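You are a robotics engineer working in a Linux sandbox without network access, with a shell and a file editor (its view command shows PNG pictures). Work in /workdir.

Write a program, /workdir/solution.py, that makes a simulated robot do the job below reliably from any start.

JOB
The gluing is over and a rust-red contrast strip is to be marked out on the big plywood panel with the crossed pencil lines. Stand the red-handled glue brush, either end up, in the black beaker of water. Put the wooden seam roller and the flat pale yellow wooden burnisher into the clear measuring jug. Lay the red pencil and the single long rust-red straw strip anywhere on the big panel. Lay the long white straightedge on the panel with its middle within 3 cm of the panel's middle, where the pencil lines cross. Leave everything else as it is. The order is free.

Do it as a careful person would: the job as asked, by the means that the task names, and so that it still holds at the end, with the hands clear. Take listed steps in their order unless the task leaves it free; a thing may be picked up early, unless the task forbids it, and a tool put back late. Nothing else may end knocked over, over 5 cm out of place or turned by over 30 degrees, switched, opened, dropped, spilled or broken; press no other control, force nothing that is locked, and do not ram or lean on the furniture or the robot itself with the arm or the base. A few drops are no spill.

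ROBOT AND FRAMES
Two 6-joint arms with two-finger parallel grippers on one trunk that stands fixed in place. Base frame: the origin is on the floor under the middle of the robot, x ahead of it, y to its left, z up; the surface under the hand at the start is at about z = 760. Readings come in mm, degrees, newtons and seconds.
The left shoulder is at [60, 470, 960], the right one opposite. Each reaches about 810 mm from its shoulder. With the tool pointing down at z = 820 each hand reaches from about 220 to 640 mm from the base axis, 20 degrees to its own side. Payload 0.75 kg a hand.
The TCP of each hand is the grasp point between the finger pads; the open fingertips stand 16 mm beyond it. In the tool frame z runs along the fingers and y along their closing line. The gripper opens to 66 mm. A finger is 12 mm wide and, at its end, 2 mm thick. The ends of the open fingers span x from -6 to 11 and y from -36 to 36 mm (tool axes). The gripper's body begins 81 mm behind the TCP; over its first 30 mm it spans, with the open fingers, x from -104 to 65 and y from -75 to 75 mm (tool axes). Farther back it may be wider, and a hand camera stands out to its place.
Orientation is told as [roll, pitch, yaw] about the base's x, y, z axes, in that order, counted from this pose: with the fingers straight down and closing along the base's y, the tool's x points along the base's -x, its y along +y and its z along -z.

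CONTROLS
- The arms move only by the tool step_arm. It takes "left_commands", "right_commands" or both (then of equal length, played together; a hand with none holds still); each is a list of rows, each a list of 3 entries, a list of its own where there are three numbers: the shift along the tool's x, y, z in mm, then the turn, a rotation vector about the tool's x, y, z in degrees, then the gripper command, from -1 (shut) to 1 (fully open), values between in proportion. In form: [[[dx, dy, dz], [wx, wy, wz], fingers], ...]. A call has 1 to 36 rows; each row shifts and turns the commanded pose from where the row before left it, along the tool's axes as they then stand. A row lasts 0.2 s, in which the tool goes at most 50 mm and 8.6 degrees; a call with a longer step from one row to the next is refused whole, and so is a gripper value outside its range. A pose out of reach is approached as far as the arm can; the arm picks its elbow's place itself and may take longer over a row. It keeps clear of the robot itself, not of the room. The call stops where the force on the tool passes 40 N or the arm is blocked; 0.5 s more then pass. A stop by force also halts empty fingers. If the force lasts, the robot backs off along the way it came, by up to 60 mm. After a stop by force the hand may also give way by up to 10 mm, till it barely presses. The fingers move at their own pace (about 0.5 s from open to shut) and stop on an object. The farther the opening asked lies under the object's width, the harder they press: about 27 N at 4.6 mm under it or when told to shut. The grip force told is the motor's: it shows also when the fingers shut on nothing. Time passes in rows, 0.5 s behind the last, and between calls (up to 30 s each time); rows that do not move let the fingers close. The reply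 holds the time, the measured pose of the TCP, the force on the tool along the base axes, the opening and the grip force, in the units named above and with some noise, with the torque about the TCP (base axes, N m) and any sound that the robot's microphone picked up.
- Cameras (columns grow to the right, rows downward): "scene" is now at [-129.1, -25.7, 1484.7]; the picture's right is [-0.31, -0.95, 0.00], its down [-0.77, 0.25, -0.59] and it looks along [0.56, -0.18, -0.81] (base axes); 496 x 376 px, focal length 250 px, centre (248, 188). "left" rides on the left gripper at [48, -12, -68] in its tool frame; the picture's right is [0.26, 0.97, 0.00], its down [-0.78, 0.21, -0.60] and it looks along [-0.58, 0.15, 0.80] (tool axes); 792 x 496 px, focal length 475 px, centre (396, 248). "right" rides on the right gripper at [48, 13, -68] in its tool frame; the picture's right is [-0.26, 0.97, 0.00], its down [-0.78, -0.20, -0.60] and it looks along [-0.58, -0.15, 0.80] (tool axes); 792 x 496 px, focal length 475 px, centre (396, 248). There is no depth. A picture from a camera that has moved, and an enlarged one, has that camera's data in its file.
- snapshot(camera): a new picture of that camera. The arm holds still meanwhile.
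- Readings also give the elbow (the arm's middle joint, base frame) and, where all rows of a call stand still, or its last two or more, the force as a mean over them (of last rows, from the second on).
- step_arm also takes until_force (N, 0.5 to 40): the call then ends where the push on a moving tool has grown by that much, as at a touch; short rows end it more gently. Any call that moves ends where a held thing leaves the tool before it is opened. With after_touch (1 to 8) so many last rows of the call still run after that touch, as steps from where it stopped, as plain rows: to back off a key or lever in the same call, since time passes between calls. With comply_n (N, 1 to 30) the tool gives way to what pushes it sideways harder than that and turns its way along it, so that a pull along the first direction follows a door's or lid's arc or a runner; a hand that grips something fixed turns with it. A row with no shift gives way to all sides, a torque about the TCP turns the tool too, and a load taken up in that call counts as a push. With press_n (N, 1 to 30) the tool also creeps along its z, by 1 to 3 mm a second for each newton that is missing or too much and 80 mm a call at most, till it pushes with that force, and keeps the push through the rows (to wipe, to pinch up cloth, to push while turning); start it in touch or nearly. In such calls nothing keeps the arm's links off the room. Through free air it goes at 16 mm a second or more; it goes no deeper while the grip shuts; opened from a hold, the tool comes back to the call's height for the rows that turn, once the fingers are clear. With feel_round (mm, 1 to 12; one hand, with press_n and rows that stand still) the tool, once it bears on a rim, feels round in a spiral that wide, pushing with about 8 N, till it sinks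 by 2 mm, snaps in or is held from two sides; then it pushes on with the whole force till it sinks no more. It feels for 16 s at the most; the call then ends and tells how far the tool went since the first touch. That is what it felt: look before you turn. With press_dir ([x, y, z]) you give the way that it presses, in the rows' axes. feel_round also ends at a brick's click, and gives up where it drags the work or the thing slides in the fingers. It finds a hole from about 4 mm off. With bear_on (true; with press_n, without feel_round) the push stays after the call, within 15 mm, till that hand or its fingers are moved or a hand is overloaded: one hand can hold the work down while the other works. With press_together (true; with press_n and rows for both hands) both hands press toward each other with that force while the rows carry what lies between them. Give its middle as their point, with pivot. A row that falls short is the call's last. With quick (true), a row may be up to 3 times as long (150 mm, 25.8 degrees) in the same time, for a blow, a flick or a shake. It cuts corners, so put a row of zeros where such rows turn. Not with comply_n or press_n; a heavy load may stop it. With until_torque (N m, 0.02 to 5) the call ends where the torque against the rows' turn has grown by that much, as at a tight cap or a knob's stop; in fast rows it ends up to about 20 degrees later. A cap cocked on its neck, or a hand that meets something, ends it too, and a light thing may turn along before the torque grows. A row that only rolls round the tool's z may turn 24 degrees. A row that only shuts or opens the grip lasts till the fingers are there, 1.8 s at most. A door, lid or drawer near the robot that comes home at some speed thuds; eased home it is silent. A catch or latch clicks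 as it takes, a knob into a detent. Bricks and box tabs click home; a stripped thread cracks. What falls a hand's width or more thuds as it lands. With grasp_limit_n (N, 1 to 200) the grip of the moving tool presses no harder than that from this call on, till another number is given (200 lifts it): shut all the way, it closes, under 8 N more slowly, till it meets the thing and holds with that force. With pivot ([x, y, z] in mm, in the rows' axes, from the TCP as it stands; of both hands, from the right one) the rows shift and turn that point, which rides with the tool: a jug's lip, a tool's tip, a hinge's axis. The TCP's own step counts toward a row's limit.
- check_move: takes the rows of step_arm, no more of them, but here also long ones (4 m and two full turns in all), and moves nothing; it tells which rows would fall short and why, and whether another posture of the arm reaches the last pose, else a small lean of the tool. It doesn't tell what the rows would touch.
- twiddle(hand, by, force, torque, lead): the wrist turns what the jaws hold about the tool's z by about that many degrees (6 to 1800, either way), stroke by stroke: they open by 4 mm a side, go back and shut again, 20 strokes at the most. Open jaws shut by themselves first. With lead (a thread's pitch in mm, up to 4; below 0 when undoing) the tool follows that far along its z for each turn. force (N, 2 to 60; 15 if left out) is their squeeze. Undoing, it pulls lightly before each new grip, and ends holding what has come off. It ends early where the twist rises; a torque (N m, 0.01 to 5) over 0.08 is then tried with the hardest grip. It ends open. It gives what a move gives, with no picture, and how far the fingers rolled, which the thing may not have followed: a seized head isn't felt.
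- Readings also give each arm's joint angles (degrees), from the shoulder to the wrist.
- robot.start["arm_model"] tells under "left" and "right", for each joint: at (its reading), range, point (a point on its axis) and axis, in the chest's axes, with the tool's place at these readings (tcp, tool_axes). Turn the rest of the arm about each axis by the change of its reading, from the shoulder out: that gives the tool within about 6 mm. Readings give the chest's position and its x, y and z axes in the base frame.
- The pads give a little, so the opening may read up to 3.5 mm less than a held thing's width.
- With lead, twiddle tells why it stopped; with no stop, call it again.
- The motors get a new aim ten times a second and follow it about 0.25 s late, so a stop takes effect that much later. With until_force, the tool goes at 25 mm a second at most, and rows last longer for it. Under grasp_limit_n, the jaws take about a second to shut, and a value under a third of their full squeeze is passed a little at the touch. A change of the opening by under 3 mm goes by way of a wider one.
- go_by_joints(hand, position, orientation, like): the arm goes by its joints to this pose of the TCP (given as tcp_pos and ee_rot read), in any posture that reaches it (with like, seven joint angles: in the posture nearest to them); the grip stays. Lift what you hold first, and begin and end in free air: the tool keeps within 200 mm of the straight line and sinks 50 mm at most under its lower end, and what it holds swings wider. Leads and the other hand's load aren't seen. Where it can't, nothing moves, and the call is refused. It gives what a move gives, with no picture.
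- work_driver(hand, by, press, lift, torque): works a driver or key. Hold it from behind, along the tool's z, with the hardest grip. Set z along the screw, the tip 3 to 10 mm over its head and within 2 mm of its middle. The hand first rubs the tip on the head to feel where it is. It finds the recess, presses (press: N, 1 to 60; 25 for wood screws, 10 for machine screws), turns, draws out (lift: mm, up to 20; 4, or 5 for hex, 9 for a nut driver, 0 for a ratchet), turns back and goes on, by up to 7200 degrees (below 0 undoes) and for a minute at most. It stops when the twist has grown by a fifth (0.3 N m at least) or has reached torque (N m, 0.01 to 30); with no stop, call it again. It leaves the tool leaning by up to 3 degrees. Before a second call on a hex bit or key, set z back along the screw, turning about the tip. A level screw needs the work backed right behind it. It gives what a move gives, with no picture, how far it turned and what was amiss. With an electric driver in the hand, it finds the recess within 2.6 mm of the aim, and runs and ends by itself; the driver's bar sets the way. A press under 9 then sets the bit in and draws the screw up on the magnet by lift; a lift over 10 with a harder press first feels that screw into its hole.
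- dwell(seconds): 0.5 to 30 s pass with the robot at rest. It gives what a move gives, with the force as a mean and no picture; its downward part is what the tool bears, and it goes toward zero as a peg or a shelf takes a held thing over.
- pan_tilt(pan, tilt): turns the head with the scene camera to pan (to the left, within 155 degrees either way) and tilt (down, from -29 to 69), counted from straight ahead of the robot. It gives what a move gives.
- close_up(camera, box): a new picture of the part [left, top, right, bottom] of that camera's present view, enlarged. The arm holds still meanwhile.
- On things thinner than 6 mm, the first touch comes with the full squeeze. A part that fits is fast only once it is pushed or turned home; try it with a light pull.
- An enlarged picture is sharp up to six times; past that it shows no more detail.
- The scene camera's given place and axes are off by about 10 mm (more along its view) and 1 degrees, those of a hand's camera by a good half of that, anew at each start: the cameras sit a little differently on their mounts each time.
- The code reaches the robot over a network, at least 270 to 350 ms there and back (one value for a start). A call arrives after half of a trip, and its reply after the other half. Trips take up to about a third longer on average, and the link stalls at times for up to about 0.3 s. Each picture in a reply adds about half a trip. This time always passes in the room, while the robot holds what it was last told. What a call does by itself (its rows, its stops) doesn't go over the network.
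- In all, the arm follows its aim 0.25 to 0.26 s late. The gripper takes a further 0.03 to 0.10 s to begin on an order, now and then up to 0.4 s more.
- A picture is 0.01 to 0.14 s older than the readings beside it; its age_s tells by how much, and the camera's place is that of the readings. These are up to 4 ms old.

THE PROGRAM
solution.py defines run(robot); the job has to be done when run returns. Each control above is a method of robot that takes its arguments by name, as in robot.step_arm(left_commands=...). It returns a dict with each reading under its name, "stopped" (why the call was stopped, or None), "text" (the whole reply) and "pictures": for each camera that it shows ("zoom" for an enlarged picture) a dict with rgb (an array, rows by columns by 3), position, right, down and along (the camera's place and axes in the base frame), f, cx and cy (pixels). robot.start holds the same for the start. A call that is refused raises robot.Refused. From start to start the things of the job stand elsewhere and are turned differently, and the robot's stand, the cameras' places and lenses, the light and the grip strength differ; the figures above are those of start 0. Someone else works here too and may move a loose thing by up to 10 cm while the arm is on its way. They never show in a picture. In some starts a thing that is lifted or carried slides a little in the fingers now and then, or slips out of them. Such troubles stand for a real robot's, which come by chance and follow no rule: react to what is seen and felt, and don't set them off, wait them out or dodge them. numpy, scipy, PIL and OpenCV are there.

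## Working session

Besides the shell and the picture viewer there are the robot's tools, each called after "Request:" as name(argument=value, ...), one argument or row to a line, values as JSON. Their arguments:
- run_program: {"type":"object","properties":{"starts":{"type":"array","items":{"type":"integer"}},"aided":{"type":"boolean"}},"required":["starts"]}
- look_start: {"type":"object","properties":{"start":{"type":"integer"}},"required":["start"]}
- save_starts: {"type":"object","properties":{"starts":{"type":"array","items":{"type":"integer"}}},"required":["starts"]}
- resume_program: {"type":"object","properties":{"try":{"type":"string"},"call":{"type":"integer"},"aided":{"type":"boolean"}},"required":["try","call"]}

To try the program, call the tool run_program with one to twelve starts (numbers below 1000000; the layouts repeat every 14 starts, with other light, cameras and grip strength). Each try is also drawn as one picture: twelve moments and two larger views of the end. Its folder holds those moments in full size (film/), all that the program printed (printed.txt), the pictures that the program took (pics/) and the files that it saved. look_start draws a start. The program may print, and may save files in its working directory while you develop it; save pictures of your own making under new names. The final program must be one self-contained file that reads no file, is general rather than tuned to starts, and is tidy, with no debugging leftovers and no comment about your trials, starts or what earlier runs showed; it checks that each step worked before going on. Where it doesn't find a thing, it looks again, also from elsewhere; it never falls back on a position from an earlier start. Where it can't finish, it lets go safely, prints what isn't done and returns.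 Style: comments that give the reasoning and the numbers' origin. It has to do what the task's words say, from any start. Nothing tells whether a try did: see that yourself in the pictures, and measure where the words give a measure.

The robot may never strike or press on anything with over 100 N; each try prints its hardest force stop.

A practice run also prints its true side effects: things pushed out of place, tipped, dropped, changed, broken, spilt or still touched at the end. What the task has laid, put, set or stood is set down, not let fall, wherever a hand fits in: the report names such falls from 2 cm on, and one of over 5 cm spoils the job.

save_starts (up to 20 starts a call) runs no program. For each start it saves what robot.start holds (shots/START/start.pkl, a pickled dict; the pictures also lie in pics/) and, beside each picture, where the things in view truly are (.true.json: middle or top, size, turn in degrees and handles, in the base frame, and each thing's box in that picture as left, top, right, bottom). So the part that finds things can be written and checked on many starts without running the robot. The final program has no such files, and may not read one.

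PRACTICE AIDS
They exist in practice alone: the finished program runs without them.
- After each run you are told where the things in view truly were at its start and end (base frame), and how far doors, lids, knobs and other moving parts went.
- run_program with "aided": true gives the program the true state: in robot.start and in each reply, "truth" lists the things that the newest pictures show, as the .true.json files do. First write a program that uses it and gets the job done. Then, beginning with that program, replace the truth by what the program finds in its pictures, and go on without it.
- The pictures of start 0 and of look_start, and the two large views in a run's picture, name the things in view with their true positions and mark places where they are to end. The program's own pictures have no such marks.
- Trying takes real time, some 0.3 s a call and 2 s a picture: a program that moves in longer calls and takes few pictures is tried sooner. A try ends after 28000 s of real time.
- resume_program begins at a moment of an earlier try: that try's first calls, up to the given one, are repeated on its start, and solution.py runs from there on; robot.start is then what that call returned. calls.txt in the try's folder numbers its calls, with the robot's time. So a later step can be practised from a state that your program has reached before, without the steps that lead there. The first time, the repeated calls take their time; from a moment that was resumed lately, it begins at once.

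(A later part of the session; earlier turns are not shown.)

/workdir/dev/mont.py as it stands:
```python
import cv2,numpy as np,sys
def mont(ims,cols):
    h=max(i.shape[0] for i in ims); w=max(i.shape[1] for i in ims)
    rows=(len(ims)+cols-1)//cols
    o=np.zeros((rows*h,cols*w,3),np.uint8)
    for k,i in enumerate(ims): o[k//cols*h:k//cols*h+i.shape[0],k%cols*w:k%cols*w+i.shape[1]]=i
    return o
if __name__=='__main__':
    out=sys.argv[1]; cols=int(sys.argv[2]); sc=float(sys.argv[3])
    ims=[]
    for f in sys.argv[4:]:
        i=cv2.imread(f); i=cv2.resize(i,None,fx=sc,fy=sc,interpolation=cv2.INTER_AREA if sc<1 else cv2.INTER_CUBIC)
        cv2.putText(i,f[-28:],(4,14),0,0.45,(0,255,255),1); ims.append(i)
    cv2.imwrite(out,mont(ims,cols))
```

Request:
run_program(
  starts=[100,101,102,103,104,105,106,107,108,109,110,111],
)

```text
start 100: the program ran to its end; ended at 740 s after 298 calls; force stops 0; side effects: none; picture: runs/029_start100/film.png
truly, at the start (base frame, mm): red glue brush middle [522.0, -297.0, 773.0], turned -1.0 degrees; black mixing beaker middle [400.0, -370.0, 803.0], turned 90.0 degrees; wooden seam roller middle [591.0, -194.0, 782.0], turned 90.0 degrees; measuring jug middle [405.0, 40.0, 832.0], turned 180.0 degrees; boxwood burnisher middle [432.0, -238.0, 774.0], turned 180.0 degrees; pencil middle [498.0, -513.0, 764.0], turned -177.0 degrees; pencilled plywood panel middle [599.0, -201.0, 765.0], turned 135.0 degrees; rust stock straw middle [500.0, -530.0, 760.0], its own corners [[640.0, -529.0, 760.0], [360.0, -522.0, 760.0], [360.0, -531.0, 760.0], [640.0, -538.0, 760.0]], 100% lying open; white straightedge middle [482.0, -147.0, 773.0], turned 90.0 degrees; press hand wheel middle [491.0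, 535.0, 1016.0], turned to 0.0 degrees (shut 0.0, open 2088.0); mint nozzle cap middle [400.0, 250.0, 919.0], turned 90.0 degrees; press platen middle [485.0, 535.0, 858.0], slid to 0.0 (shut 0.0, open 58.0); white glue bottle middle [400.0, 250.0, 833.0], turned 90.0 degrees; trimmed straw wedge middle [454.0, -267.0, 769.0], its own corners [[528.0, -257.0, 769.0], [379.0, -272.0, 769.0], [380.0, -281.0, 769.0], [528.0, -258.0, 769.0]], 100% lying open
truly, at the end (base frame, mm): red glue brush middle [402.0, -345.0, 843.0], turned -94.0 degrees; black mixing beaker middle [400.0, -370.0, 803.0], turned 90.0 degrees; wooden seam roller middle [415.0, 51.0, 833.0], turned 159.0 degrees; measuring jug middle [405.0, 40.0, 832.0], turned -180.0 degrees; boxwood burnisher middle [462.0, 38.0, 837.0], turned 23.0 degrees; pencil middle [549.0, -305.0, 773.0], turned 180.0 degrees; pencilled plywood panel middle [599.0, -201.0, 765.0], turned 135.0 degrees; rust stock straw middle [553.0, -249.0, 773.0], its own corners [[692.0, -246.0, 769.0], [413.0, -243.0, 769.0], [413.0, -252.0, 770.0], [692.0, -255.0, 769.0]], 100% lying open; white straightedge middle [597.0, -198.0, 773.0], turned 90.0 degrees; press hand wheel middle [491.0, 535.0, 1016.0], turned to 0.0 degrees (shut 0.0, open 2088.0); mint nozzle cap middle [400.0, 250.0, 919.0], turned 90.0 degrees; press platen middle [485.0, 535.0, 858.0], slid to 0.0 (shut 0.0, open 58.0); small hammer middle [504.0, -655.0, 771.0], turned 28.0 degrees; white glue bottle middle [400.0, 250.0, 833.0], turned 90.0 degrees; trimmed straw wedge middle [454.0, -267.0, 769.0], its own corners [[528.0, -258.0, 769.0], [379.0, -271.0, 769.0], [380.0, -280.0, 769.0], [528.0, -259.0, 769.0]], 100% lying open
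truly, parts that move: press hand wheel turns from 0 (shut) to 2088 (open) degrees: 0 at the start, 0 to 0 on the way, 0 at the end; press platen slides from 0 (shut) to 58 (open) mm: 0 at the start, 0 to 0 on the way, 0 at the end; seam roller wheel turns from 0 (shut) to 360 (open) degrees: -2.9 at the start, -161.1 to 9.1 on the way, -161.1 at the end
All six things are in their places.

start 101: the program ran to its end; ended at 629 s after 260 calls; force stops 0; side effects: none; picture: runs/029_start101/film.png
truly, at the start (base frame, mm): red glue brush middle [576.0, -327.0, 773.0], turned -5.0 degrees; black mixing beaker middle [400.0, -420.0, 803.0], turned 90.0 degrees; wooden seam roller middle [591.0, -244.0, 782.0], turned 90.0 degrees; measuring jug middle [405.0, -10.0, 832.0], turned -180.0 degrees; boxwood burnisher middle [418.0, -234.0, 772.0], turned -10.0 degrees; pencil middle [583.0, -570.0, 764.0], turned -159.0 degrees; pencilled plywood panel middle [599.0, -251.0, 765.0], turned 135.0 degrees; rust stock straw middle [500.0, -580.0, 761.0], its own corners [[640.0, -578.0, 762.0], [360.0, -572.0, 760.0], [360.0, -581.0, 760.0], [640.0, -587.0, 762.0]], 100% lying open; white straightedge middle [572.0, -120.0, 773.0], turned 90.0 degrees; press hand wheel middle [491.0, 485.0, 1016.0], turned to 0.0 degrees (shut 0.0, open 2088.0); press platen middle [485.0, 485.0, 858.0], slid to 0.0 (shut 0.0, open 58.0); mint nozzle cap middle [400.0, 200.0, 919.0], turned 90.0 degrees; trimmed straw wedge middle [454.0, -317.0, 769.0], its own corners [[528.0, -307.0, 769.0], [379.0, -322.0, 769.0], [380.0, -330.0, 769.0], [528.0, -308.0, 769.0]], 100% lying open; white glue bottle middle [400.0, 200.0, 833.0], turned 90.0 degrees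; seam roller wheel middle [525.0, -250.0, 784.0], turned to -2.9 degrees (shut 0.0, open 360.0); veneer slip middle [640.0, -460.0, 760.0], turned 145.0 degrees
truly, at the end (base frame, mm): red glue brush middle [408.0, -396.0, 843.0], turned -108.0 degrees; black mixing beaker middle [400.0, -420.0, 803.0], turned 90.0 degrees; wooden seam roller middle [431.0, -6.0, 832.0], turned 104.0 degrees; measuring jug middle [405.0, -10.0, 832.0], turned -180.0 degrees; boxwood burnisher middle [410.0, -2.0, 825.0], turned 45.0 degrees; pencil middle [546.0, -357.0, 773.0], turned 178.0 degrees; pencilled plywood panel middle [599.0, -250.0, 765.0], turned 135.0 degrees; rust stock straw middle [572.0, -315.0, 774.0], its own corners [[712.0, -305.0, 769.0], [434.0, -334.0, 769.0], [434.0, -334.0, 778.0], [712.0, -305.0, 778.0]], 90% lying open; white straightedge middle [593.0, -252.0, 773.0], turned 91.0 degrees; press hand wheel middle [491.0, 485.0, 1016.0], turned to 0.0 degrees (shut 0.0, open 2088.0); press platen middle [485.0, 485.0, 858.0], slid to 0.0 (shut 0.0, open 58.0); mint nozzle cap middle [400.0, 200.0, 919.0], turned 90.0 degrees; white glue bottle middle [400.0, 200.0, 833.0], turned 90.0 degrees; trimmed straw wedge middle [454.0, -316.0, 769.0], its own corners [[528.0, -307.0, 769.0], [379.0, -321.0, 769.0], [380.0, -330.0, 769.0], [528.0, -308.0, 769.0]], 100% lying open; small hammer middle [504.0, -705.0, 771.0], turned 28.0 degrees
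truly, parts that move: press hand wheel turns from 0 (shut) to 2088 (open) degrees: 0 at the start, 0 to 0 on the way, 0 at the end; press platen slides from 0 (shut) to 58 (open) mm: 0 at the start, 0 to 0 on the way, 0 at the end; seam roller wheel turns from 0 (shut) to 360 (open) degrees: -2.9 at the start, -207.6 to -2.9 on the way, -207.6 at the end
All six things are in their places.

start 102: the program ran to its end; ended at 737 s after 293 calls; force stops 0; side effects: none; picture: runs/029_start102/film.png
truly, at the start (base frame, mm): red glue brush middle [509.0, -267.0, 773.0], turned -78.0 degrees; black mixing beaker middle [350.0, -320.0, 803.0], turned 90.0 degrees; wooden seam roller middle [541.0, -144.0, 782.0], turned 90.0 degrees; measuring jug middle [355.0, 90.0, 832.0], turned 180.0 degrees; boxwood burnisher middle [366.0, -110.0, 764.0], turned -148.0 degrees; pencil middle [495.0, -417.0, 764.0], turned 172.0 degrees; pencilled plywood panel middle [549.0, -151.0, 765.0], turned 135.0 degrees; rust stock straw middle [450.0, -480.0, 760.0], its own corners [[590.0, -479.0, 760.0], [310.0, -472.0, 760.0], [310.0, -481.0, 760.0], [590.0, -488.0, 760.0]], 100% lying open; white straightedge middle [522.0, -20.0, 773.0], turned 90.0 degrees; press hand wheel middle [441.0, 585.0, 1016.0], turned to 0.0 degrees (shut 0.0, open 2088.0); mint nozzle cap middle [350.0, 300.0, 919.0], turned 90.0 degrees; press platen middle [435.0, 585.0, 858.0], slid to 0.0 (shut 0.0, open 58.0); white glue bottle middle [350.0, 300.0, 833.0], turned 90.0 degrees; trimmed straw wedge middle [404.0, -217.0, 769.0], its own corners [[478.0, -207.0, 769.0], [329.0, -222.0, 769.0], [330.0, -231.0, 769.0], [478.0, -208.0, 769.0]], 100% lying open;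 seam roller wheel middle [475.0, -150.0, 784.0], turned to -2.9 degrees (shut 0.0, open 360.0)
truly, at the end (base frame, mm): red glue brush middle [355.0, -295.0, 842.0], turned -102.0 degrees; black mixing beaker middle [350.0, -320.0, 803.0], turned 90.0 degrees; wooden seam roller middle [364.0, 100.0, 833.0], turned 168.0 degrees; measuring jug middle [355.0, 90.0, 832.0], turned 180.0 degrees; boxwood burnisher middle [382.0, 74.0, 830.0], turned 56.0 degrees; pencil middle [513.0, -260.0, 773.0], turned -168.0 degrees; pencilled plywood panel middle [550.0, -150.0, 765.0], turned 135.0 degrees; rust stock straw middle [502.0, -195.0, 773.0], its own corners [[641.0, -181.0, 772.0], [363.0, -198.0, 769.0], [363.0, -207.0, 769.0], [642.0, -190.0, 769.0]], 100% lying open; white straightedge middle [551.0, -148.0, 773.0], turned 91.0 degrees; press hand wheel middle [441.0, 585.0, 1016.0], turned to 0.0 degrees (shut 0.0, open 2088.0); mint nozzle cap middle [350.0, 300.0, 919.0], turned 90.0 degrees; press platen middle [435.0, 585.0, 858.0], slid to 0.0 (shut 0.0, open 58.0); small hammer middle [454.0, -605.0, 771.0], turned 28.0 degrees; white glue bottle middle [350.0, 300.0, 833.0], turned 90.0 degrees
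truly, parts that move: press hand wheel turns from 0 (shut) to 2088 (open) degrees: 0 at the start, 0 to 0 on the way, 0 at the end; press platen slides from 0 (shut) to 58 (open) mm: 0 at the start, 0 to 0 on the way, 0 at the end; seam roller wheel turns from 0 (shut) to 360 (open) degrees: -2.9 at the start, -163.3 to -2.7 on the way, -163.3 at the end
All six things are in their places.

start 103: the program ran to its end; ended at 684 s after 280 calls; force stops 0; side effects: none; picture: runs/029_start103/film.png
truly, at the start (base frame, mm): red glue brush middle [482.0, -300.0, 773.0], turned -6.0 degrees; black mixing beaker middle [350.0, -370.0, 803.0], turned 90.0 degrees; wooden seam roller middle [541.0, -194.0, 782.0], turned 90.0 degrees; measuring jug middle [355.0, 40.0, 832.0], turned 180.0 degrees; boxwood burnisher middle [343.0, -157.0, 764.0], turned -148.0 degrees; pencil middle [504.0, -515.0, 764.0], turned -10.0 degrees; pencilled plywood panel middle [549.0, -201.0, 765.0], turned 135.0 degrees; rust stock straw middle [450.0, -530.0, 761.0], its own corners [[590.0, -529.0, 760.0], [310.0, -522.0, 760.0], [310.0, -531.0, 760.0], [590.0, -538.0, 760.0]], 100% lying open; white straightedge middle [467.0, -62.0, 771.0], turned 90.0 degrees; press hand wheel middle [441.0, 535.0, 1016.0], turned to 0.0 degrees (shut 0.0, open 2088.0); press platen middle [435.0, 535.0, 858.0], slid to 0.0 (shut 0.0, open 58.0); mint nozzle cap middle [350.0, 250.0, 919.0], turned 90.0 degrees; trimmed straw wedge middle [404.0, -267.0, 769.0], its own corners [[478.0, -257.0, 769.0], [329.0, -272.0, 769.0], [330.0, -281.0, 769.0], [478.0, -258.0, 769.0]], 100% lying open; white glue bottle middle [350.0, 250.0, 833.0], turned 90.0 degrees; seam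 roller wheel middle [475.0, -200.0, 784.0], turned to -2.3 degrees (shut 0.0, open 360.0)
truly, at the end (base frame, mm): red glue brush middle [344.0, -345.0, 842.0], turned -77.0 degrees; black mixing beaker middle [350.0, -370.0, 803.0], turned 90.0 degrees; wooden seam roller middle [363.0, 49.0, 833.0], turned 179.0 degrees; measuring jug middle [355.0, 40.0, 832.0], turned 180.0 degrees; boxwood burnisher middle [410.0, 50.0, 836.0], turned 150.0 degrees; pencil middle [503.0, -306.0, 773.0], turned 0.0 degrees; pencilled plywood panel middle [550.0, -200.0, 765.0], turned 135.0 degrees; rust stock straw middle [500.0, -248.0, 773.0], its own corners [[640.0, -252.0, 769.0], [362.0, -237.0, 769.0], [361.0, -246.0, 771.0], [639.0, -261.0, 769.0]], 100% lying open; white straightedge middle [546.0, -200.0, 773.0], turned 90.0 degrees; press hand wheel middle [441.0, 535.0, 1016.0], turned to 0.0 degrees (shut 0.0, open 2088.0); press platen middle [435.0, 535.0, 858.0], slid to 0.0 (shut 0.0, open 58.0); mint nozzle cap middle [350.0, 250.0, 919.0], turned 90.0 degrees; small hammer middle [454.0, -655.0, 771.0], turned 28.0 degrees; trimmed straw wedge middle [404.0, -267.0, 769.0], its own corners [[479.0, -258.0, 769.0], [329.0, -271.0, 769.0], [330.0, -280.0, 769.0], [479.0, -259.0, 769.0]], 100% lying open; white glue bottle middle [350.0, 250.0, 833.0], turned 90.0 degrees; masking tape roll middle [700.0, -510.0, 886.0], turned 70.0 degrees
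truly, parts that move: press hand wheel turns from 0 (shut) to 2088 (open) degrees: 0 at the start, 0 to 0 on the way, 0 at the end; press platen slides from 0 (shut) to 58 (open) mm: 0 at the start, 0 to 0 on the way, 0 at the end; seam roller wheel turns from 0 (shut) to 360 (open) degrees: -2.3 at the start, -125.2 to -2.3 on the way, -125.2 at the end
All six things are in their places.

start 104: the program ran to its end; ended at 643 s after 254 calls; force stops 0; side effects: none; picture: runs/029_start104/film.png
truly, at the start (base frame, mm): red glue brush middle [460.0, -320.0, 773.0], turned -172.0 degrees; black mixing beaker middle [350.0, -420.0, 803.0], turned 90.0 degrees; wooden seam roller middle [541.0, -244.0, 782.0], turned 90.0 degrees; measuring jug middle [355.0, -10.0, 832.0], turned 180.0 degrees; boxwood burnisher middle [391.0, -223.0, 773.0], turned 139.0 degrees; pencil middle [484.0, -571.0, 764.0], turned 165.0 degrees; pencilled plywood panel middle [549.0, -251.0, 765.0], turned 135.0 degrees; rust stock straw middle [450.0, -580.0, 760.0], its own corners [[590.0, -578.0, 760.0], [310.0, -573.0, 760.0], [310.0, -582.0, 760.0], [590.0, -587.0, 760.0]], 100% lying open; white straightedge middle [559.0, -120.0, 773.0], turned 90.0 degrees; press hand wheel middle [441.0, 485.0, 1016.0], turned to 0.0 degrees (shut 0.0, open 2088.0); press platen middle [435.0, 485.0, 858.0], slid to 0.0 (shut 0.0, open 58.0); mint nozzle cap middle [350.0, 200.0, 919.0], turned 90.0 degrees; trimmed straw wedge middle [404.0, -317.0, 769.0], its own corners [[478.0, -307.0, 769.0], [329.0, -322.0, 769.0], [330.0, -330.0, 769.0], [478.0, -309.0, 769.0]], 100% lying open; white glue bottle middle [350.0, 200.0, 833.0], turned 90.0 degrees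; seam roller wheel middle [475.0, -250.0, 784.0], turned to -2.9 degrees (shut 0.0, open 360.0); masking tape roll middle [700.0, -560.0, 886.0], turned 70.0 degrees
truly, at the end (base frame, mm): red glue brush middle [352.0, -395.0, 843.0], turned -95.0 degrees; black mixing beaker middle [350.0, -420.0, 803.0], turned 90.0 degrees; wooden seam roller middle [366.0, -1.0, 833.0], turned -174.0 degrees; measuring jug middle [355.0, -10.0, 832.0], turned 180.0 degrees; boxwood burnisher middle [335.0, 2.0, 838.0], turned 112.0 degrees; pencil middle [552.0, -184.0, 773.0], turned -179.0 degrees; pencilled plywood panel middle [549.0, -251.0, 765.0], turned 135.0 degrees; rust stock straw middle [504.0, -299.0, 773.0], its own corners [[643.0, -297.0, 769.0], [364.0, -296.0, 769.0], [365.0, -304.0, 773.0], [643.0, -306.0, 769.0]], 100% lying open; white straightedge middle [548.0, -247.0, 773.0], turned 91.0 degrees; press hand wheel middle [441.0, 485.0, 1016.0], turned to 0.0 degrees (shut 0.0, open 2088.0); press platen middle [435.0, 485.0, 858.0], slid to 0.0 (shut 0.0, open 58.0); mint nozzle cap middle [350.0, 200.0, 919.0], turned 90.0 degrees; trimmed straw wedge middle [404.0, -317.0, 769.0], its own corners [[478.0, -307.0, 769.0], [329.0, -322.0, 769.0], [330.0, -331.0, 769.0], [478.0, -309.0, 769.0]], 100% lying open; small hammer middle [454.0, -705.0, 771.0], turned 28.0 degrees; white glue bottle middle [350.0, 200.0, 833.0], turned 90.0 degrees
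truly, parts that move: press hand wheel turns from 0 (shut) to 2088 (open) degrees: 0 at the start, 0 to 0 on the way, 0 at the end; press platen slides from 0 (shut) to 58 (open) mm: 0 at the start, 0 to 0 on the way, 0 at the end; seam roller wheel turns from 0 (shut) to 360 (open) degrees: -2.9 at the start, -126.2 to -2.9 on the way, -126.2 at the end
All six things are in their places.

start 105: the program ran to its end; ended at 664 s after 263 calls; force stops 0; side effects: none; picture: runs/029_start105/film.png
truly, at the start (base frame, mm): red glue brush middle [496.0, -388.0, 764.0], turned 162.0 degrees; black mixing beaker middle [350.0, -320.0, 803.0], turned 90.0 degrees; wooden seam roller middle [541.0, -144.0, 782.0], turned 90.0 degrees; measuring jug middle [355.0, 90.0, 832.0], turned -180.0 degrees; boxwood burnisher middle [342.0, -83.0, 769.0], turned 125.0 degrees; pencil middle [400.0, -482.0, 764.0], turned -9.0 degrees; pencilled plywood panel middle [549.0, -151.0, 765.0], turned 135.0 degrees; rust stock straw middle [450.0, -480.0, 760.0], its own corners [[590.0, -478.0, 760.0], [310.0, -473.0, 760.0], [310.0, -482.0, 760.0], [590.0, -487.0, 760.0]], 100% lying open; white straightedge middle [532.0, -11.0, 773.0], turned 90.0 degrees; press hand wheel middle [441.0, 585.0, 1016.0], turned to 0.0 degrees (shut 0.0, open 2088.0); mint nozzle cap middle [350.0, 300.0, 919.0], turned 90.0 degrees; press platen middle [435.0, 585.0, 858.0], slid to 0.0 (shut 0.0, open 58.0); white glue bottle middle [350.0, 300.0, 833.0], turned 90.0 degrees; trimmed straw wedge middle [404.0, -217.0, 769.0], its own corners [[478.0, -207.0, 769.0], [329.0, -222.0, 769.0], [330.0, -230.0, 769.0], [478.0, -208.0, 769.0]], 100% lying open; seam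 roller wheel middle [475.0, -150.0, 784.0], turned to -2.9 degrees (shut 0.0, open 360.0); white glue dish middle [570.0, 250.0, 774.0], turned 90.0 degrees
truly, at the end (base frame, mm): red glue brush middle [350.0, -295.0, 843.0], turned -91.0 degrees; black mixing beaker middle [350.0, -320.0, 803.0], turned 90.0 degrees; wooden seam roller middle [363.0, 102.0, 833.0], turned 161.0 degrees; measuring jug middle [355.0, 90.0, 832.0], turned -180.0 degrees; boxwood burnisher middle [379.0, 76.0, 827.0], turned 41.0 degrees; pencil middle [531.0, -95.0, 773.0], turned 10.0 degrees; pencilled plywood panel middle [549.0, -151.0, 765.0], turned 135.0 degrees; rust stock straw middle [532.0, -207.0, 772.0], its own corners [[669.0, -178.0, 769.0], [395.0, -231.0, 769.0], [396.0, -239.0, 772.0], [670.0, -187.0, 769.0]], 100% lying open; white straightedge middle [547.0, -151.0, 773.0], turned 99.0 degrees; press hand wheel middle [441.0, 585.0, 1016.0], turned to 0.0 degrees (shut 0.0, open 2088.0); mint nozzle cap middle [350.0, 300.0, 919.0], turned 90.0 degrees; press platen middle [435.0, 585.0, 858.0], slid to 0.0 (shut 0.0, open 58.0); small hammer middle [454.0, -605.0, 771.0], turned 28.0 degrees; white glue bottle middle [350.0, 300.0, 833.0], turned 90.0 degrees; masking tape roll middle [700.0, -460.0, 886.0], turned 70.0 degrees; white glue dish middle [570.0, 250.0, 774.0], turned 90.0 degrees
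truly, parts that move: press hand wheel turns from 0 (shut) to 2088 (open) degrees: 0 at the start, 0 to 0 on the way, 0 at the end; press platen slides from 0 (shut) to 58 (open) mm: 0 at the start, 0 to 0 on the way, 0 at the end; seam roller wheel turns from 0 (shut) to 360 (open) degrees: -2.9 at the start, -116.9 to -2.9 on the way, -116.7 at the end
All six things are in their places.

start 106: the program ran to its end; ended at 742 s after 300 calls; force stops 0; side effects: none; picture: runs/029_start106/film.png
truly, at the start (base frame, mm): red glue brush middle [452.0, -200.0, 773.0], turned -178.0 degrees; black mixing beaker middle [350.0, -320.0, 803.0], turned 90.0 degrees; wooden seam roller middle [541.0, -144.0, 782.0], turned 90.0 degrees; measuring jug middle [355.0, 90.0, 832.0], turned 180.0 degrees; boxwood burnisher middle [469.0, -103.0, 773.0], turned -3.0 degrees; pencil middle [474.0, -428.0, 764.0], turned 20.0 degrees; pencilled plywood panel middle [549.0, -151.0, 765.0], turned 135.0 degrees; rust stock straw middle [450.0, -480.0, 760.0], its own corners [[590.0, -479.0, 760.0], [310.0, -472.0, 760.0], [310.0, -481.0, 760.0], [590.0, -488.0, 760.0]], 100% lying open; white straightedge middle [529.0, -37.0, 773.0], turned 90.0 degrees; mint nozzle cap middle [350.0, 300.0, 919.0], turned 90.0 degrees; masking tape roll middle [506.0, 90.0, 814.0], turned -70.0 degrees; straw sliver middle [504.0, 89.0, 787.0], its own corners [[524.0, 56.0, 760.0], [482.0, 118.0, 817.0], [485.0, 120.0, 817.0], [527.0, 58.0, 760.0]], 100% lying open; masking tape roll middle [506.0, 89.0, 778.0], turned 160.0 degrees; seam roller wheel middle [475.0, -150.0, 784.0], turned to -2.9 degrees (shut 0.0, open 360.0); white glue bottle middle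 [350.0, 300.0, 833.0], turned 90.0 degrees; trimmed straw wedge middle [404.0, -217.0, 769.0], its own corners [[478.0, -207.0, 769.0], [329.0, -222.0, 769.0], [330.0, -231.0, 769.0], [478.0, -208.0, 769.0]], 100% lying open
truly, at the end (base frame, mm): red glue brush middle [332.0, -302.0, 843.0], turned -45.0 degrees; black mixing beaker middle [350.0, -320.0, 803.0], turned 90.0 degrees; wooden seam roller middle [376.0, 98.0, 834.0], turned 147.0 degrees; measuring jug middle [355.0, 90.0, 832.0], turned 180.0 degrees; boxwood burnisher middle [361.0, 123.0, 837.0], turned -104.0 degrees; pencil middle [501.0, -255.0, 773.0], turned 1.0 degrees; pencilled plywood panel middle [549.0, -151.0, 765.0], turned 135.0 degrees; rust stock straw middle [503.0, -202.0, 771.0], its own corners [[642.0, -195.0, 772.0], [365.0, -194.0, 769.0], [364.0, -203.0, 770.0], [643.0, -203.0, 769.0]], 100% lying open; white straightedge middle [547.0, -147.0, 773.0], turned 92.0 degrees; mint nozzle cap middle [350.0, 300.0, 919.0], turned 90.0 degrees; small hammer middle [454.0, -605.0, 771.0], turned 28.0 degrees; white glue bottle middle [350.0, 300.0, 833.0], turned 90.0 degrees; trimmed straw wedge middle [404.0, -218.0, 769.0], its own corners [[477.0, -199.0, 769.0], [330.0, -232.0, 769.0], [332.0, -240.0, 769.0], [477.0, -200.0, 769.0]], 100% lying open
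truly, parts that move: seam roller wheel turns from 0 (shut) to 360 (open) degrees: -2.9 at the start, -90.3 to 0.2 on the way, -90.3 at the end; press hand wheel turns from 0 (shut) to 2088 (open) degrees: 0 at the start, 0 to 0 on the way, 0 at the end
Looking again: the burnisher slipped out
Looking again: stopped in row 1 (right hand): the held thing left the tool; the commanded pose is now the measured one
Looking again: the glue brush slipped out
All six things are in their places.

start 107: the program ran to its end; ended at 854 s after 335 calls; force stops 0; side effects: none; picture: runs/029_start107/film.png
truly, at the start (base frame, mm): red glue brush middle [508.0, -243.0, 773.0], turned -2.0 degrees; black mixing beaker middle [350.0, -320.0, 803.0], turned 90.0 degrees; wooden seam roller middle [541.0, -144.0, 782.0], turned 90.0 degrees; measuring jug middle [355.0, 90.0, 832.0], turned -180.0 degrees; boxwood burnisher middle [381.0, -92.0, 769.0], turned -162.0 degrees; pencil middle [451.0, -481.0, 764.0], turned -1.0 degrees; pencilled plywood panel middle [549.0, -151.0, 765.0], turned 135.0 degrees; rust stock straw middle [450.0, -480.0, 760.0], its own corners [[590.0, -479.0, 762.0], [310.0, -472.0, 760.0], [310.0, -481.0, 760.0], [590.0, -488.0, 761.0]], 100% lying open; white straightedge middle [554.0, -12.0, 773.0], turned 90.0 degrees; mint nozzle cap middle [350.0, 300.0, 919.0], turned 90.0 degrees; masking tape roll middle [506.0, 90.0, 814.0], turned -70.0 degrees; trimmed straw wedge middle [404.0, -217.0, 769.0], its own corners [[478.0, -207.0, 769.0], [329.0, -222.0, 769.0], [330.0, -230.0, 769.0], [478.0, -208.0, 769.0]], 100% lying open; straw sliver middle [504.0, 89.0, 787.0], its own corners [[523.0, 56.0, 760.0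], [482.0, 118.0, 817.0], [485.0, 121.0, 817.0], [527.0, 58.0, 760.0]], 100% lying open; white glue bottle middle [350.0, 300.0, 833.0], turned 90.0 degrees; masking tape roll middle [506.0, 89.0, 778.0], turned 160.0 degrees; masking tape roll middle [700.0, -460.0, 886.0], turned 70.0 degrees
truly, at the end (base frame, mm): red glue brush middle [327.0, -309.0, 842.0], turned -25.0 degrees; black mixing beaker middle [350.0, -320.0, 803.0], turned 90.0 degrees; wooden seam roller middle [364.0, 100.0, 833.0], turned 171.0 degrees; measuring jug middle [355.0, 90.0, 832.0], turned -180.0 degrees; boxwood burnisher middle [397.0, 109.0, 835.0], turned -86.0 degrees; pencil middle [517.0, -264.0, 773.0], turned 15.0 degrees; pencilled plywood panel middle [549.0, -150.0, 765.0], turned 135.0 degrees; white straightedge middle [550.0, -150.0, 773.0], turned 102.0 degrees; mint nozzle cap middle [350.0, 300.0, 919.0], turned 90.0 degrees; small hammer middle [454.0, -605.0, 771.0], turned 28.0 degrees; white glue bottle middle [350.0, 300.0, 833.0], turned 90.0 degrees; masking tape roll middle [700.0, -460.0, 886.0], turned 70.0 degrees
truly, parts that move: press hand wheel turns from 0 (shut) to 2088 (open) degrees: 0 at the start, 0 to 0 on the way, 0 at the end; seam roller wheel turns from 0 (shut) to 360 (open) degrees: -2.9 at the start, -200.1 to -2.9 on the way, -200.1 at the end
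Looking again: the burnisher slipped out
Looking again: stopped in row 1 (right hand): the held thing left the tool; the commanded pose is now the measured one
Looking again: the rust straw is not where it was seen
All six things are in their places.

start 108: the program ran to its end; ended at 628 s after 249 calls; force stops 0; side effects: none; picture: runs/029_start108/film.png
truly, at the start (base frame, mm): red glue brush middle [557.0, -322.0, 773.0], turned -10.0 degrees; black mixing beaker middle [400.0, -370.0, 803.0], turned 90.0 degrees; wooden seam roller middle [592.0, -193.0, 782.0], turned 90.0 degrees; measuring jug middle [405.0, 40.0, 832.0], turned 180.0 degrees; boxwood burnisher middle [502.0, -170.0, 774.0], turned 90.0 degrees; pencil middle [507.0, -493.0, 764.0], turned 149.0 degrees; pencilled plywood panel middle [599.0, -201.0, 765.0], turned 135.0 degrees; rust stock straw middle [500.0, -530.0, 761.0], its own corners [[640.0, -529.0, 762.0], [360.0, -522.0, 760.0], [360.0, -531.0, 760.0], [640.0, -538.0, 762.0]], 100% lying open; white straightedge middle [572.0, -70.0, 773.0], turned 90.0 degrees; press hand wheel middle [491.0, 535.0, 1016.0], turned to 0.0 degrees (shut 0.0, open 2088.0); press platen middle [485.0, 535.0, 858.0], slid to 0.0 (shut 0.0, open 58.0); mint nozzle cap middle [400.0, 250.0, 919.0], turned 90.0 degrees; trimmed straw wedge middle [454.0, -267.0, 769.0], its own corners [[528.0, -257.0, 769.0], [379.0, -272.0, 769.0], [380.0, -281.0, 769.0], [528.0, -258.0, 769.0]], 100% lying open; white glue bottle middle [400.0, 250.0, 833.0], turned 90.0 degrees; seam roller wheel middle [526.0, -199.0, 784.0], turned to -2.4 degrees (shut 0.0, open 360.0)
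truly, at the end (base frame, mm): red glue brush middle [405.0, -345.0, 843.0], turned -100.0 degrees; black mixing beaker middle [400.0, -370.0, 803.0], turned 90.0 degrees; wooden seam roller middle [421.0, 50.0, 834.0], turned 167.0 degrees; measuring jug middle [405.0, 40.0, 832.0], turned 180.0 degrees; boxwood burnisher middle [460.0, 46.0, 838.0], turned -141.0 degrees; pencil middle [550.0, -307.0, 773.0], turned -176.0 degrees; pencilled plywood panel middle [599.0, -201.0, 765.0], turned 135.0 degrees; rust stock straw middle [560.0, -239.0, 773.0], its own corners [[697.0, -215.0, 775.0], [421.0, -255.0, 769.0], [423.0, -264.0, 769.0], [698.0, -221.0, 769.0]], 100% lying open; white straightedge middle [600.0, -197.0, 773.0], turned 91.0 degrees; press hand wheel middle [491.0, 535.0, 1016.0], turned to 0.0 degrees (shut 0.0, open 2088.0); press platen middle [485.0, 535.0, 858.0], slid to 0.0 (shut 0.0, open 58.0); mint nozzle cap middle [400.0, 250.0, 919.0], turned 90.0 degrees; white glue bottle middle [400.0, 250.0, 833.0], turned 90.0 degrees; small hammer middle [504.0, -655.0, 771.0], turned 28.0 degrees; trimmed straw wedge middle [454.0, -267.0, 769.0], its own corners [[528.0, -257.0, 769.0], [379.0, -272.0, 769.0], [380.0, -280.0, 769.0], [528.0, -258.0, 769.0]], 100% lying open
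truly, parts that move: press hand wheel turns from 0 (shut) to 2088 (open) degrees: 0 at the start, 0 to 0 on the way, 0 at the end; press platen slides from 0 (shut) to 58 (open) mm: 0 at the start, 0 to 0 on the way, 0 at the end; seam roller wheel turns from 0 (shut) to 360 (open) degrees: -2.4 at the start, -107.8 to -1.3 on the way, -107.8 at the end
All six things are in their places.

start 109: the program ran to its end; ended at 714 s after 287 calls; force stops 0; side effects: none; picture: runs/029_start109/film.png
truly, at the start (base frame, mm): red glue brush middle [561.0, -306.0, 773.0], turned -23.0 degrees; black mixing beaker middle [400.0, -370.0, 803.0], turned 90.0 degrees; wooden seam roller middle [592.0, -193.0, 782.0], turned 90.0 degrees; measuring jug middle [413.0, 108.0, 832.0], turned -4.0 degrees; boxwood burnisher middle [502.0, -169.0, 774.0], turned 90.0 degrees; pencil middle [464.0, -495.0, 764.0], turned 177.0 degrees; pencilled plywood panel middle [599.0, -201.0, 765.0], turned 135.0 degrees; rust stock straw middle [500.0, -530.0, 760.0], its own corners [[640.0, -528.0, 760.0], [360.0, -522.0, 760.0], [360.0, -531.0, 760.0], [640.0, -537.0, 760.0]], 100% lying open; white straightedge middle [572.0, -70.0, 773.0], turned 90.0 degrees; press hand wheel middle [491.0, 535.0, 1016.0], turned to 0.0 degrees (shut 0.0, open 2088.0); press platen middle [485.0, 535.0, 858.0], slid to 0.0 (shut 0.0, open 58.0); mint nozzle cap middle [400.0, 250.0, 919.0], turned 90.0 degrees; white glue bottle middle [400.0, 250.0, 833.0], turned 90.0 degrees; trimmed straw wedge middle [454.0, -267.0, 769.0], its own corners [[528.0, -257.0, 769.0], [379.0, -272.0, 769.0], [380.0, -280.0, 769.0], [528.0, -258.0, 769.0]], 100% lying open; seam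 roller wheel middle [526.0, -199.0, 784.0], turned to -2.4 degrees (shut 0.0, open 360.0)
truly, at the end (base frame, mm): red glue brush middle [396.0, -345.0, 843.0], turned -81.0 degrees; black mixing beaker middle [400.0, -370.0, 803.0], turned 90.0 degrees; wooden seam roller middle [404.0, 119.0, 835.0], turned 136.0 degrees; measuring jug middle [413.0, 108.0, 832.0], turned -4.0 degrees; boxwood burnisher middle [387.0, 118.0, 840.0], turned -121.0 degrees; pencil middle [540.0, -299.0, 773.0], turned -176.0 degrees; pencilled plywood panel middle [600.0, -199.0, 765.0], turned 135.0 degrees; rust stock straw middle [554.0, -248.0, 772.0], its own corners [[693.0, -245.0, 769.0], [414.0, -245.0, 769.0], [414.0, -254.0, 772.0], [693.0, -254.0, 769.0]], 100% lying open; white straightedge middle [592.0, -198.0, 773.0], turned 90.0 degrees; press hand wheel middle [491.0, 535.0, 1016.0], turned to 0.0 degrees (shut 0.0, open 2088.0); press platen middle [485.0, 535.0, 858.0], slid to 0.0 (shut 0.0, open 58.0); mint nozzle cap middle [400.0, 250.0, 919.0], turned 90.0 degrees; small hammer middle [504.0, -655.0, 771.0], turned 28.0 degrees; white glue bottle middle [400.0, 250.0, 833.0], turned 90.0 degrees; trimmed straw wedge middle [455.0, -265.0, 769.0], its own corners [[529.0, -255.0, 769.0], [380.0, -270.0, 769.0], [381.0, -278.0, 769.0], [529.0, -256.0, 769.0]], 100% lying open
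truly, parts that move: press hand wheel turns from 0 (shut) to 2088 (open) degrees: 0 at the start, 0 to 0 on the way, 0 at the end; press platen slides from 0 (shut) to 58 (open) mm: 0 at the start, 0 to 0 on the way, 0 at the end; seam roller wheel turns from 0 (shut) to 360 (open) degrees: -2.4 at the start, -135.7 to -1.5 on the way, -123 at the end
All six things are in their places.

start 110: the program ran to its end; ended at 701 s after 278 calls; force stops 0; side effects: none; picture: runs/029_start110/film.png
truly, at the start (base frame, mm): red glue brush middle [540.0, -229.0, 773.0], turned -23.0 degrees; black mixing beaker middle [350.0, -320.0, 803.0], turned 90.0 degrees; wooden seam roller middle [541.0, -144.0, 782.0], turned 90.0 degrees; measuring jug middle [355.0, 90.0, 832.0], turned 180.0 degrees; boxwood burnisher middle [360.0, -148.0, 772.0], turned 141.0 degrees; pencil middle [365.0, -469.0, 764.0], turned 5.0 degrees; pencilled plywood panel middle [549.0, -151.0, 765.0], turned 135.0 degrees; rust stock straw middle [450.0, -480.0, 761.0], its own corners [[590.0, -479.0, 760.0], [310.0, -472.0, 760.0], [310.0, -481.0, 760.0], [590.0, -488.0, 760.0]], 100% lying open; white straightedge middle [611.0, -67.0, 773.0], turned 90.0 degrees; mint nozzle cap middle [350.0, 300.0, 919.0], turned 90.0 degrees; trimmed straw wedge middle [404.0, -217.0, 769.0], its own corners [[478.0, -207.0, 769.0], [329.0, -222.0, 769.0], [330.0, -231.0, 769.0], [478.0, -208.0, 769.0]], 100% lying open; masking tape roll middle [506.0, 90.0, 814.0], turned -70.0 degrees; seam roller wheel middle [475.0, -150.0, 784.0], turned to -2.9 degrees (shut 0.0, open 360.0); straw sliver middle [504.0, 89.0, 787.0], its own corners [[524.0, 56.0, 760.0], [482.0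, 118.0, 817.0], [485.0, 120.0, 817.0], [527.0, 58.0, 760.0]], 100% lying open; masking tape roll middle [506.0, 89.0, 778.0], turned 160.0 degrees; white glue bottle middle [350.0, 300.0, 833.0], turned 90.0 degrees
truly, at the end (base frame, mm): red glue brush middle [350.0, -295.0, 843.0], turned -90.0 degrees; black mixing beaker middle [350.0, -320.0, 803.0], turned 90.0 degrees; wooden seam roller middle [356.0, 90.0, 833.0], turned 134.0 degrees; measuring jug middle [355.0, 90.0, 832.0], turned 180.0 degrees; boxwood burnisher middle [344.0, 115.0, 838.0], turned 91.0 degrees; pencil middle [502.0, -258.0, 773.0], turned 5.0 degrees; pencilled plywood panel middle [549.0, -151.0, 765.0], turned 135.0 degrees; rust stock straw middle [500.0, -198.0, 772.0], its own corners [[639.0, -189.0, 771.0], [361.0, -196.0, 769.0], [361.0, -205.0, 769.0], [640.0, -198.0, 769.0]], 100% lying open; white straightedge middle [545.0, -148.0, 773.0], turned 90.0 degrees; mint nozzle cap middle [350.0, 300.0, 919.0], turned 90.0 degrees; small hammer middle [454.0, -605.0, 771.0], turned 28.0 degrees; white glue bottle middle [350.0, 300.0, 833.0], turned 90.0 degrees; press hand wheel middle [441.0, 585.0, 1016.0], turned to 0.0 degrees (shut 0.0, open 2088.0); masking tape roll middle [700.0, -460.0, 886.0], turned 70.0 degrees; trimmed straw wedge middle [404.0, -217.0, 769.0], its own corners [[478.0, -208.0, 769.0], [329.0, -222.0, 769.0], [330.0, -230.0, 769.0], [478.0, -209.0, 769.0]], 100% lying open
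truly, parts that move: seam roller wheel turns from 0 (shut) to 360 (open) degrees: -2.9 at the start, -8.7 to 81.1 on the way, 81.1 at the end; press hand wheel turns from 0 (shut) to 2088 (open) degrees: 0 at the start, 0 to 0 on the way, 0 at the end
Looking again: the straightedge is not where it was seen
All six things are in their places.

start 111: the program ran to its end; ended at 620 s after 259 calls; force stops 0; side effects: none; picture: runs/029_start111/film.png
truly, at the start (base frame, mm): red glue brush middle [500.0, -395.0, 764.0], turned -11.0 degrees; black mixing beaker middle [350.0, -320.0, 803.0], turned 90.0 degrees; wooden seam roller middle [541.0, -144.0, 782.0], turned 90.0 degrees; measuring jug middle [355.0, 90.0, 832.0], turned 180.0 degrees; boxwood burnisher middle [344.0, -144.0, 771.0], turned 153.0 degrees; pencil middle [376.0, -504.0, 764.0], turned 0.0 degrees; pencilled plywood panel middle [549.0, -151.0, 765.0], turned 135.0 degrees; rust stock straw middle [450.0, -480.0, 760.0], its own corners [[590.0, -479.0, 760.0], [310.0, -472.0, 760.0], [310.0, -481.0, 760.0], [590.0, -488.0, 760.0]], 100% lying open; white straightedge middle [522.0, -20.0, 773.0], turned 90.0 degrees; press hand wheel middle [441.0, 585.0, 1016.0], turned to 0.0 degrees (shut 0.0, open 2088.0); mint nozzle cap middle [350.0, 300.0, 919.0], turned 90.0 degrees; press platen middle [435.0, 585.0, 858.0], slid to 0.0 (shut 0.0, open 58.0); white glue bottle middle [350.0, 300.0, 833.0], turned 90.0 degrees; trimmed straw wedge middle [404.0, -217.0, 769.0], its own corners [[478.0, -207.0, 769.0], [329.0, -222.0, 769.0], [330.0, -231.0, 769.0], [478.0, -208.0, 769.0]], 100% lying open; masking tape roll middle [700.0, -460.0, 886.0], turned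 70.0 degrees; small hammer middle [454.0, -605.0, 771.0], turned 28.0 degrees
truly, at the end (base frame, mm): red glue brush middle [360.0, -297.0, 843.0], turned -113.0 degrees; black mixing beaker middle [350.0, -320.0, 803.0], turned 90.0 degrees; wooden seam roller middle [369.0, 100.0, 833.0], turned 166.0 degrees; measuring jug middle [355.0, 90.0, 832.0], turned 180.0 degrees; boxwood burnisher middle [344.0, 118.0, 839.0], turned 85.0 degrees; pencil middle [495.0, -258.0, 773.0], turned 0.0 degrees; pencilled plywood panel middle [549.0, -151.0, 765.0], turned 135.0 degrees; rust stock straw middle [497.0, -206.0, 773.0], its own corners [[636.0, -207.0, 770.0], [358.0, -195.0, 769.0], [357.0, -204.0, 770.0], [636.0, -216.0, 769.0]], 100% lying open; white straightedge middle [543.0, -148.0, 773.0], turned 91.0 degrees; press hand wheel middle [441.0, 585.0, 1016.0], turned to 0.0 degrees (shut 0.0, open 2088.0); mint nozzle cap middle [350.0, 300.0, 919.0], turned 90.0 degrees; press platen middle [435.0, 585.0, 858.0], slid to 0.0 (shut 0.0, open 58.0); small hammer middle [454.0, -605.0, 771.0], turned 28.0 degrees; white glue bottle middle [350.0, 300.0, 833.0], turned 90.0 degrees
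truly, parts that move: press hand wheel turns from 0 (shut) to 2088 (open) degrees: 0 at the start, 0 to 0 on the way, 0 at the end; press platen slides from 0 (shut) to 58 (open) mm: 0 at the start, 0 to 0 on the way, 0 at the end; seam roller wheel turns from 0 (shut) to 360 (open) degrees: -2.9 at the start, -144.9 to -2.3 on the way, -144.9 at the end
All six things are in their places.
```

```bash
cd /workdir; cat dev/ends.py; cp solution.py /workdir/dev/final_v1.py; python dev/ends.py '029_*'
```

```text
"""python ends.py runglob: the last head close-ups of each try (panel, jug)"""
import sys,glob,cv2,json,numpy as np
from mont import mont
ims=[]
for d in sorted(sum((glob.glob('/workdir/runs/'+a) for a in sys.argv[1:]),[])):
    import rec; S=globals().get('S') or rec.lib()
    Z=sorted(glob.glob(d+'/pics/*_zoom.png'),key=lambda f:int(f.split('/')[-1].split('_')[0]))[-6:]
    V=[S.View(dict(json.load(open(f[:-4]+'.json')),rgb=cv2.imread(f))) for f in Z]
    g=S.Grid((270,-520),(860,200),1.5); im=g.drape(V,S.PANEL)[0].astype(np.uint8)[::-1].copy()
    cv2.putText(im,d.split('start')[-1],(4,470),0,.7,(0,255,255),2); ims.append(im)
cv2.imwrite('/workdir/view/a.png',mont(ims,min(len(ims),4 if len(ims)<=8 else 5)))
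```

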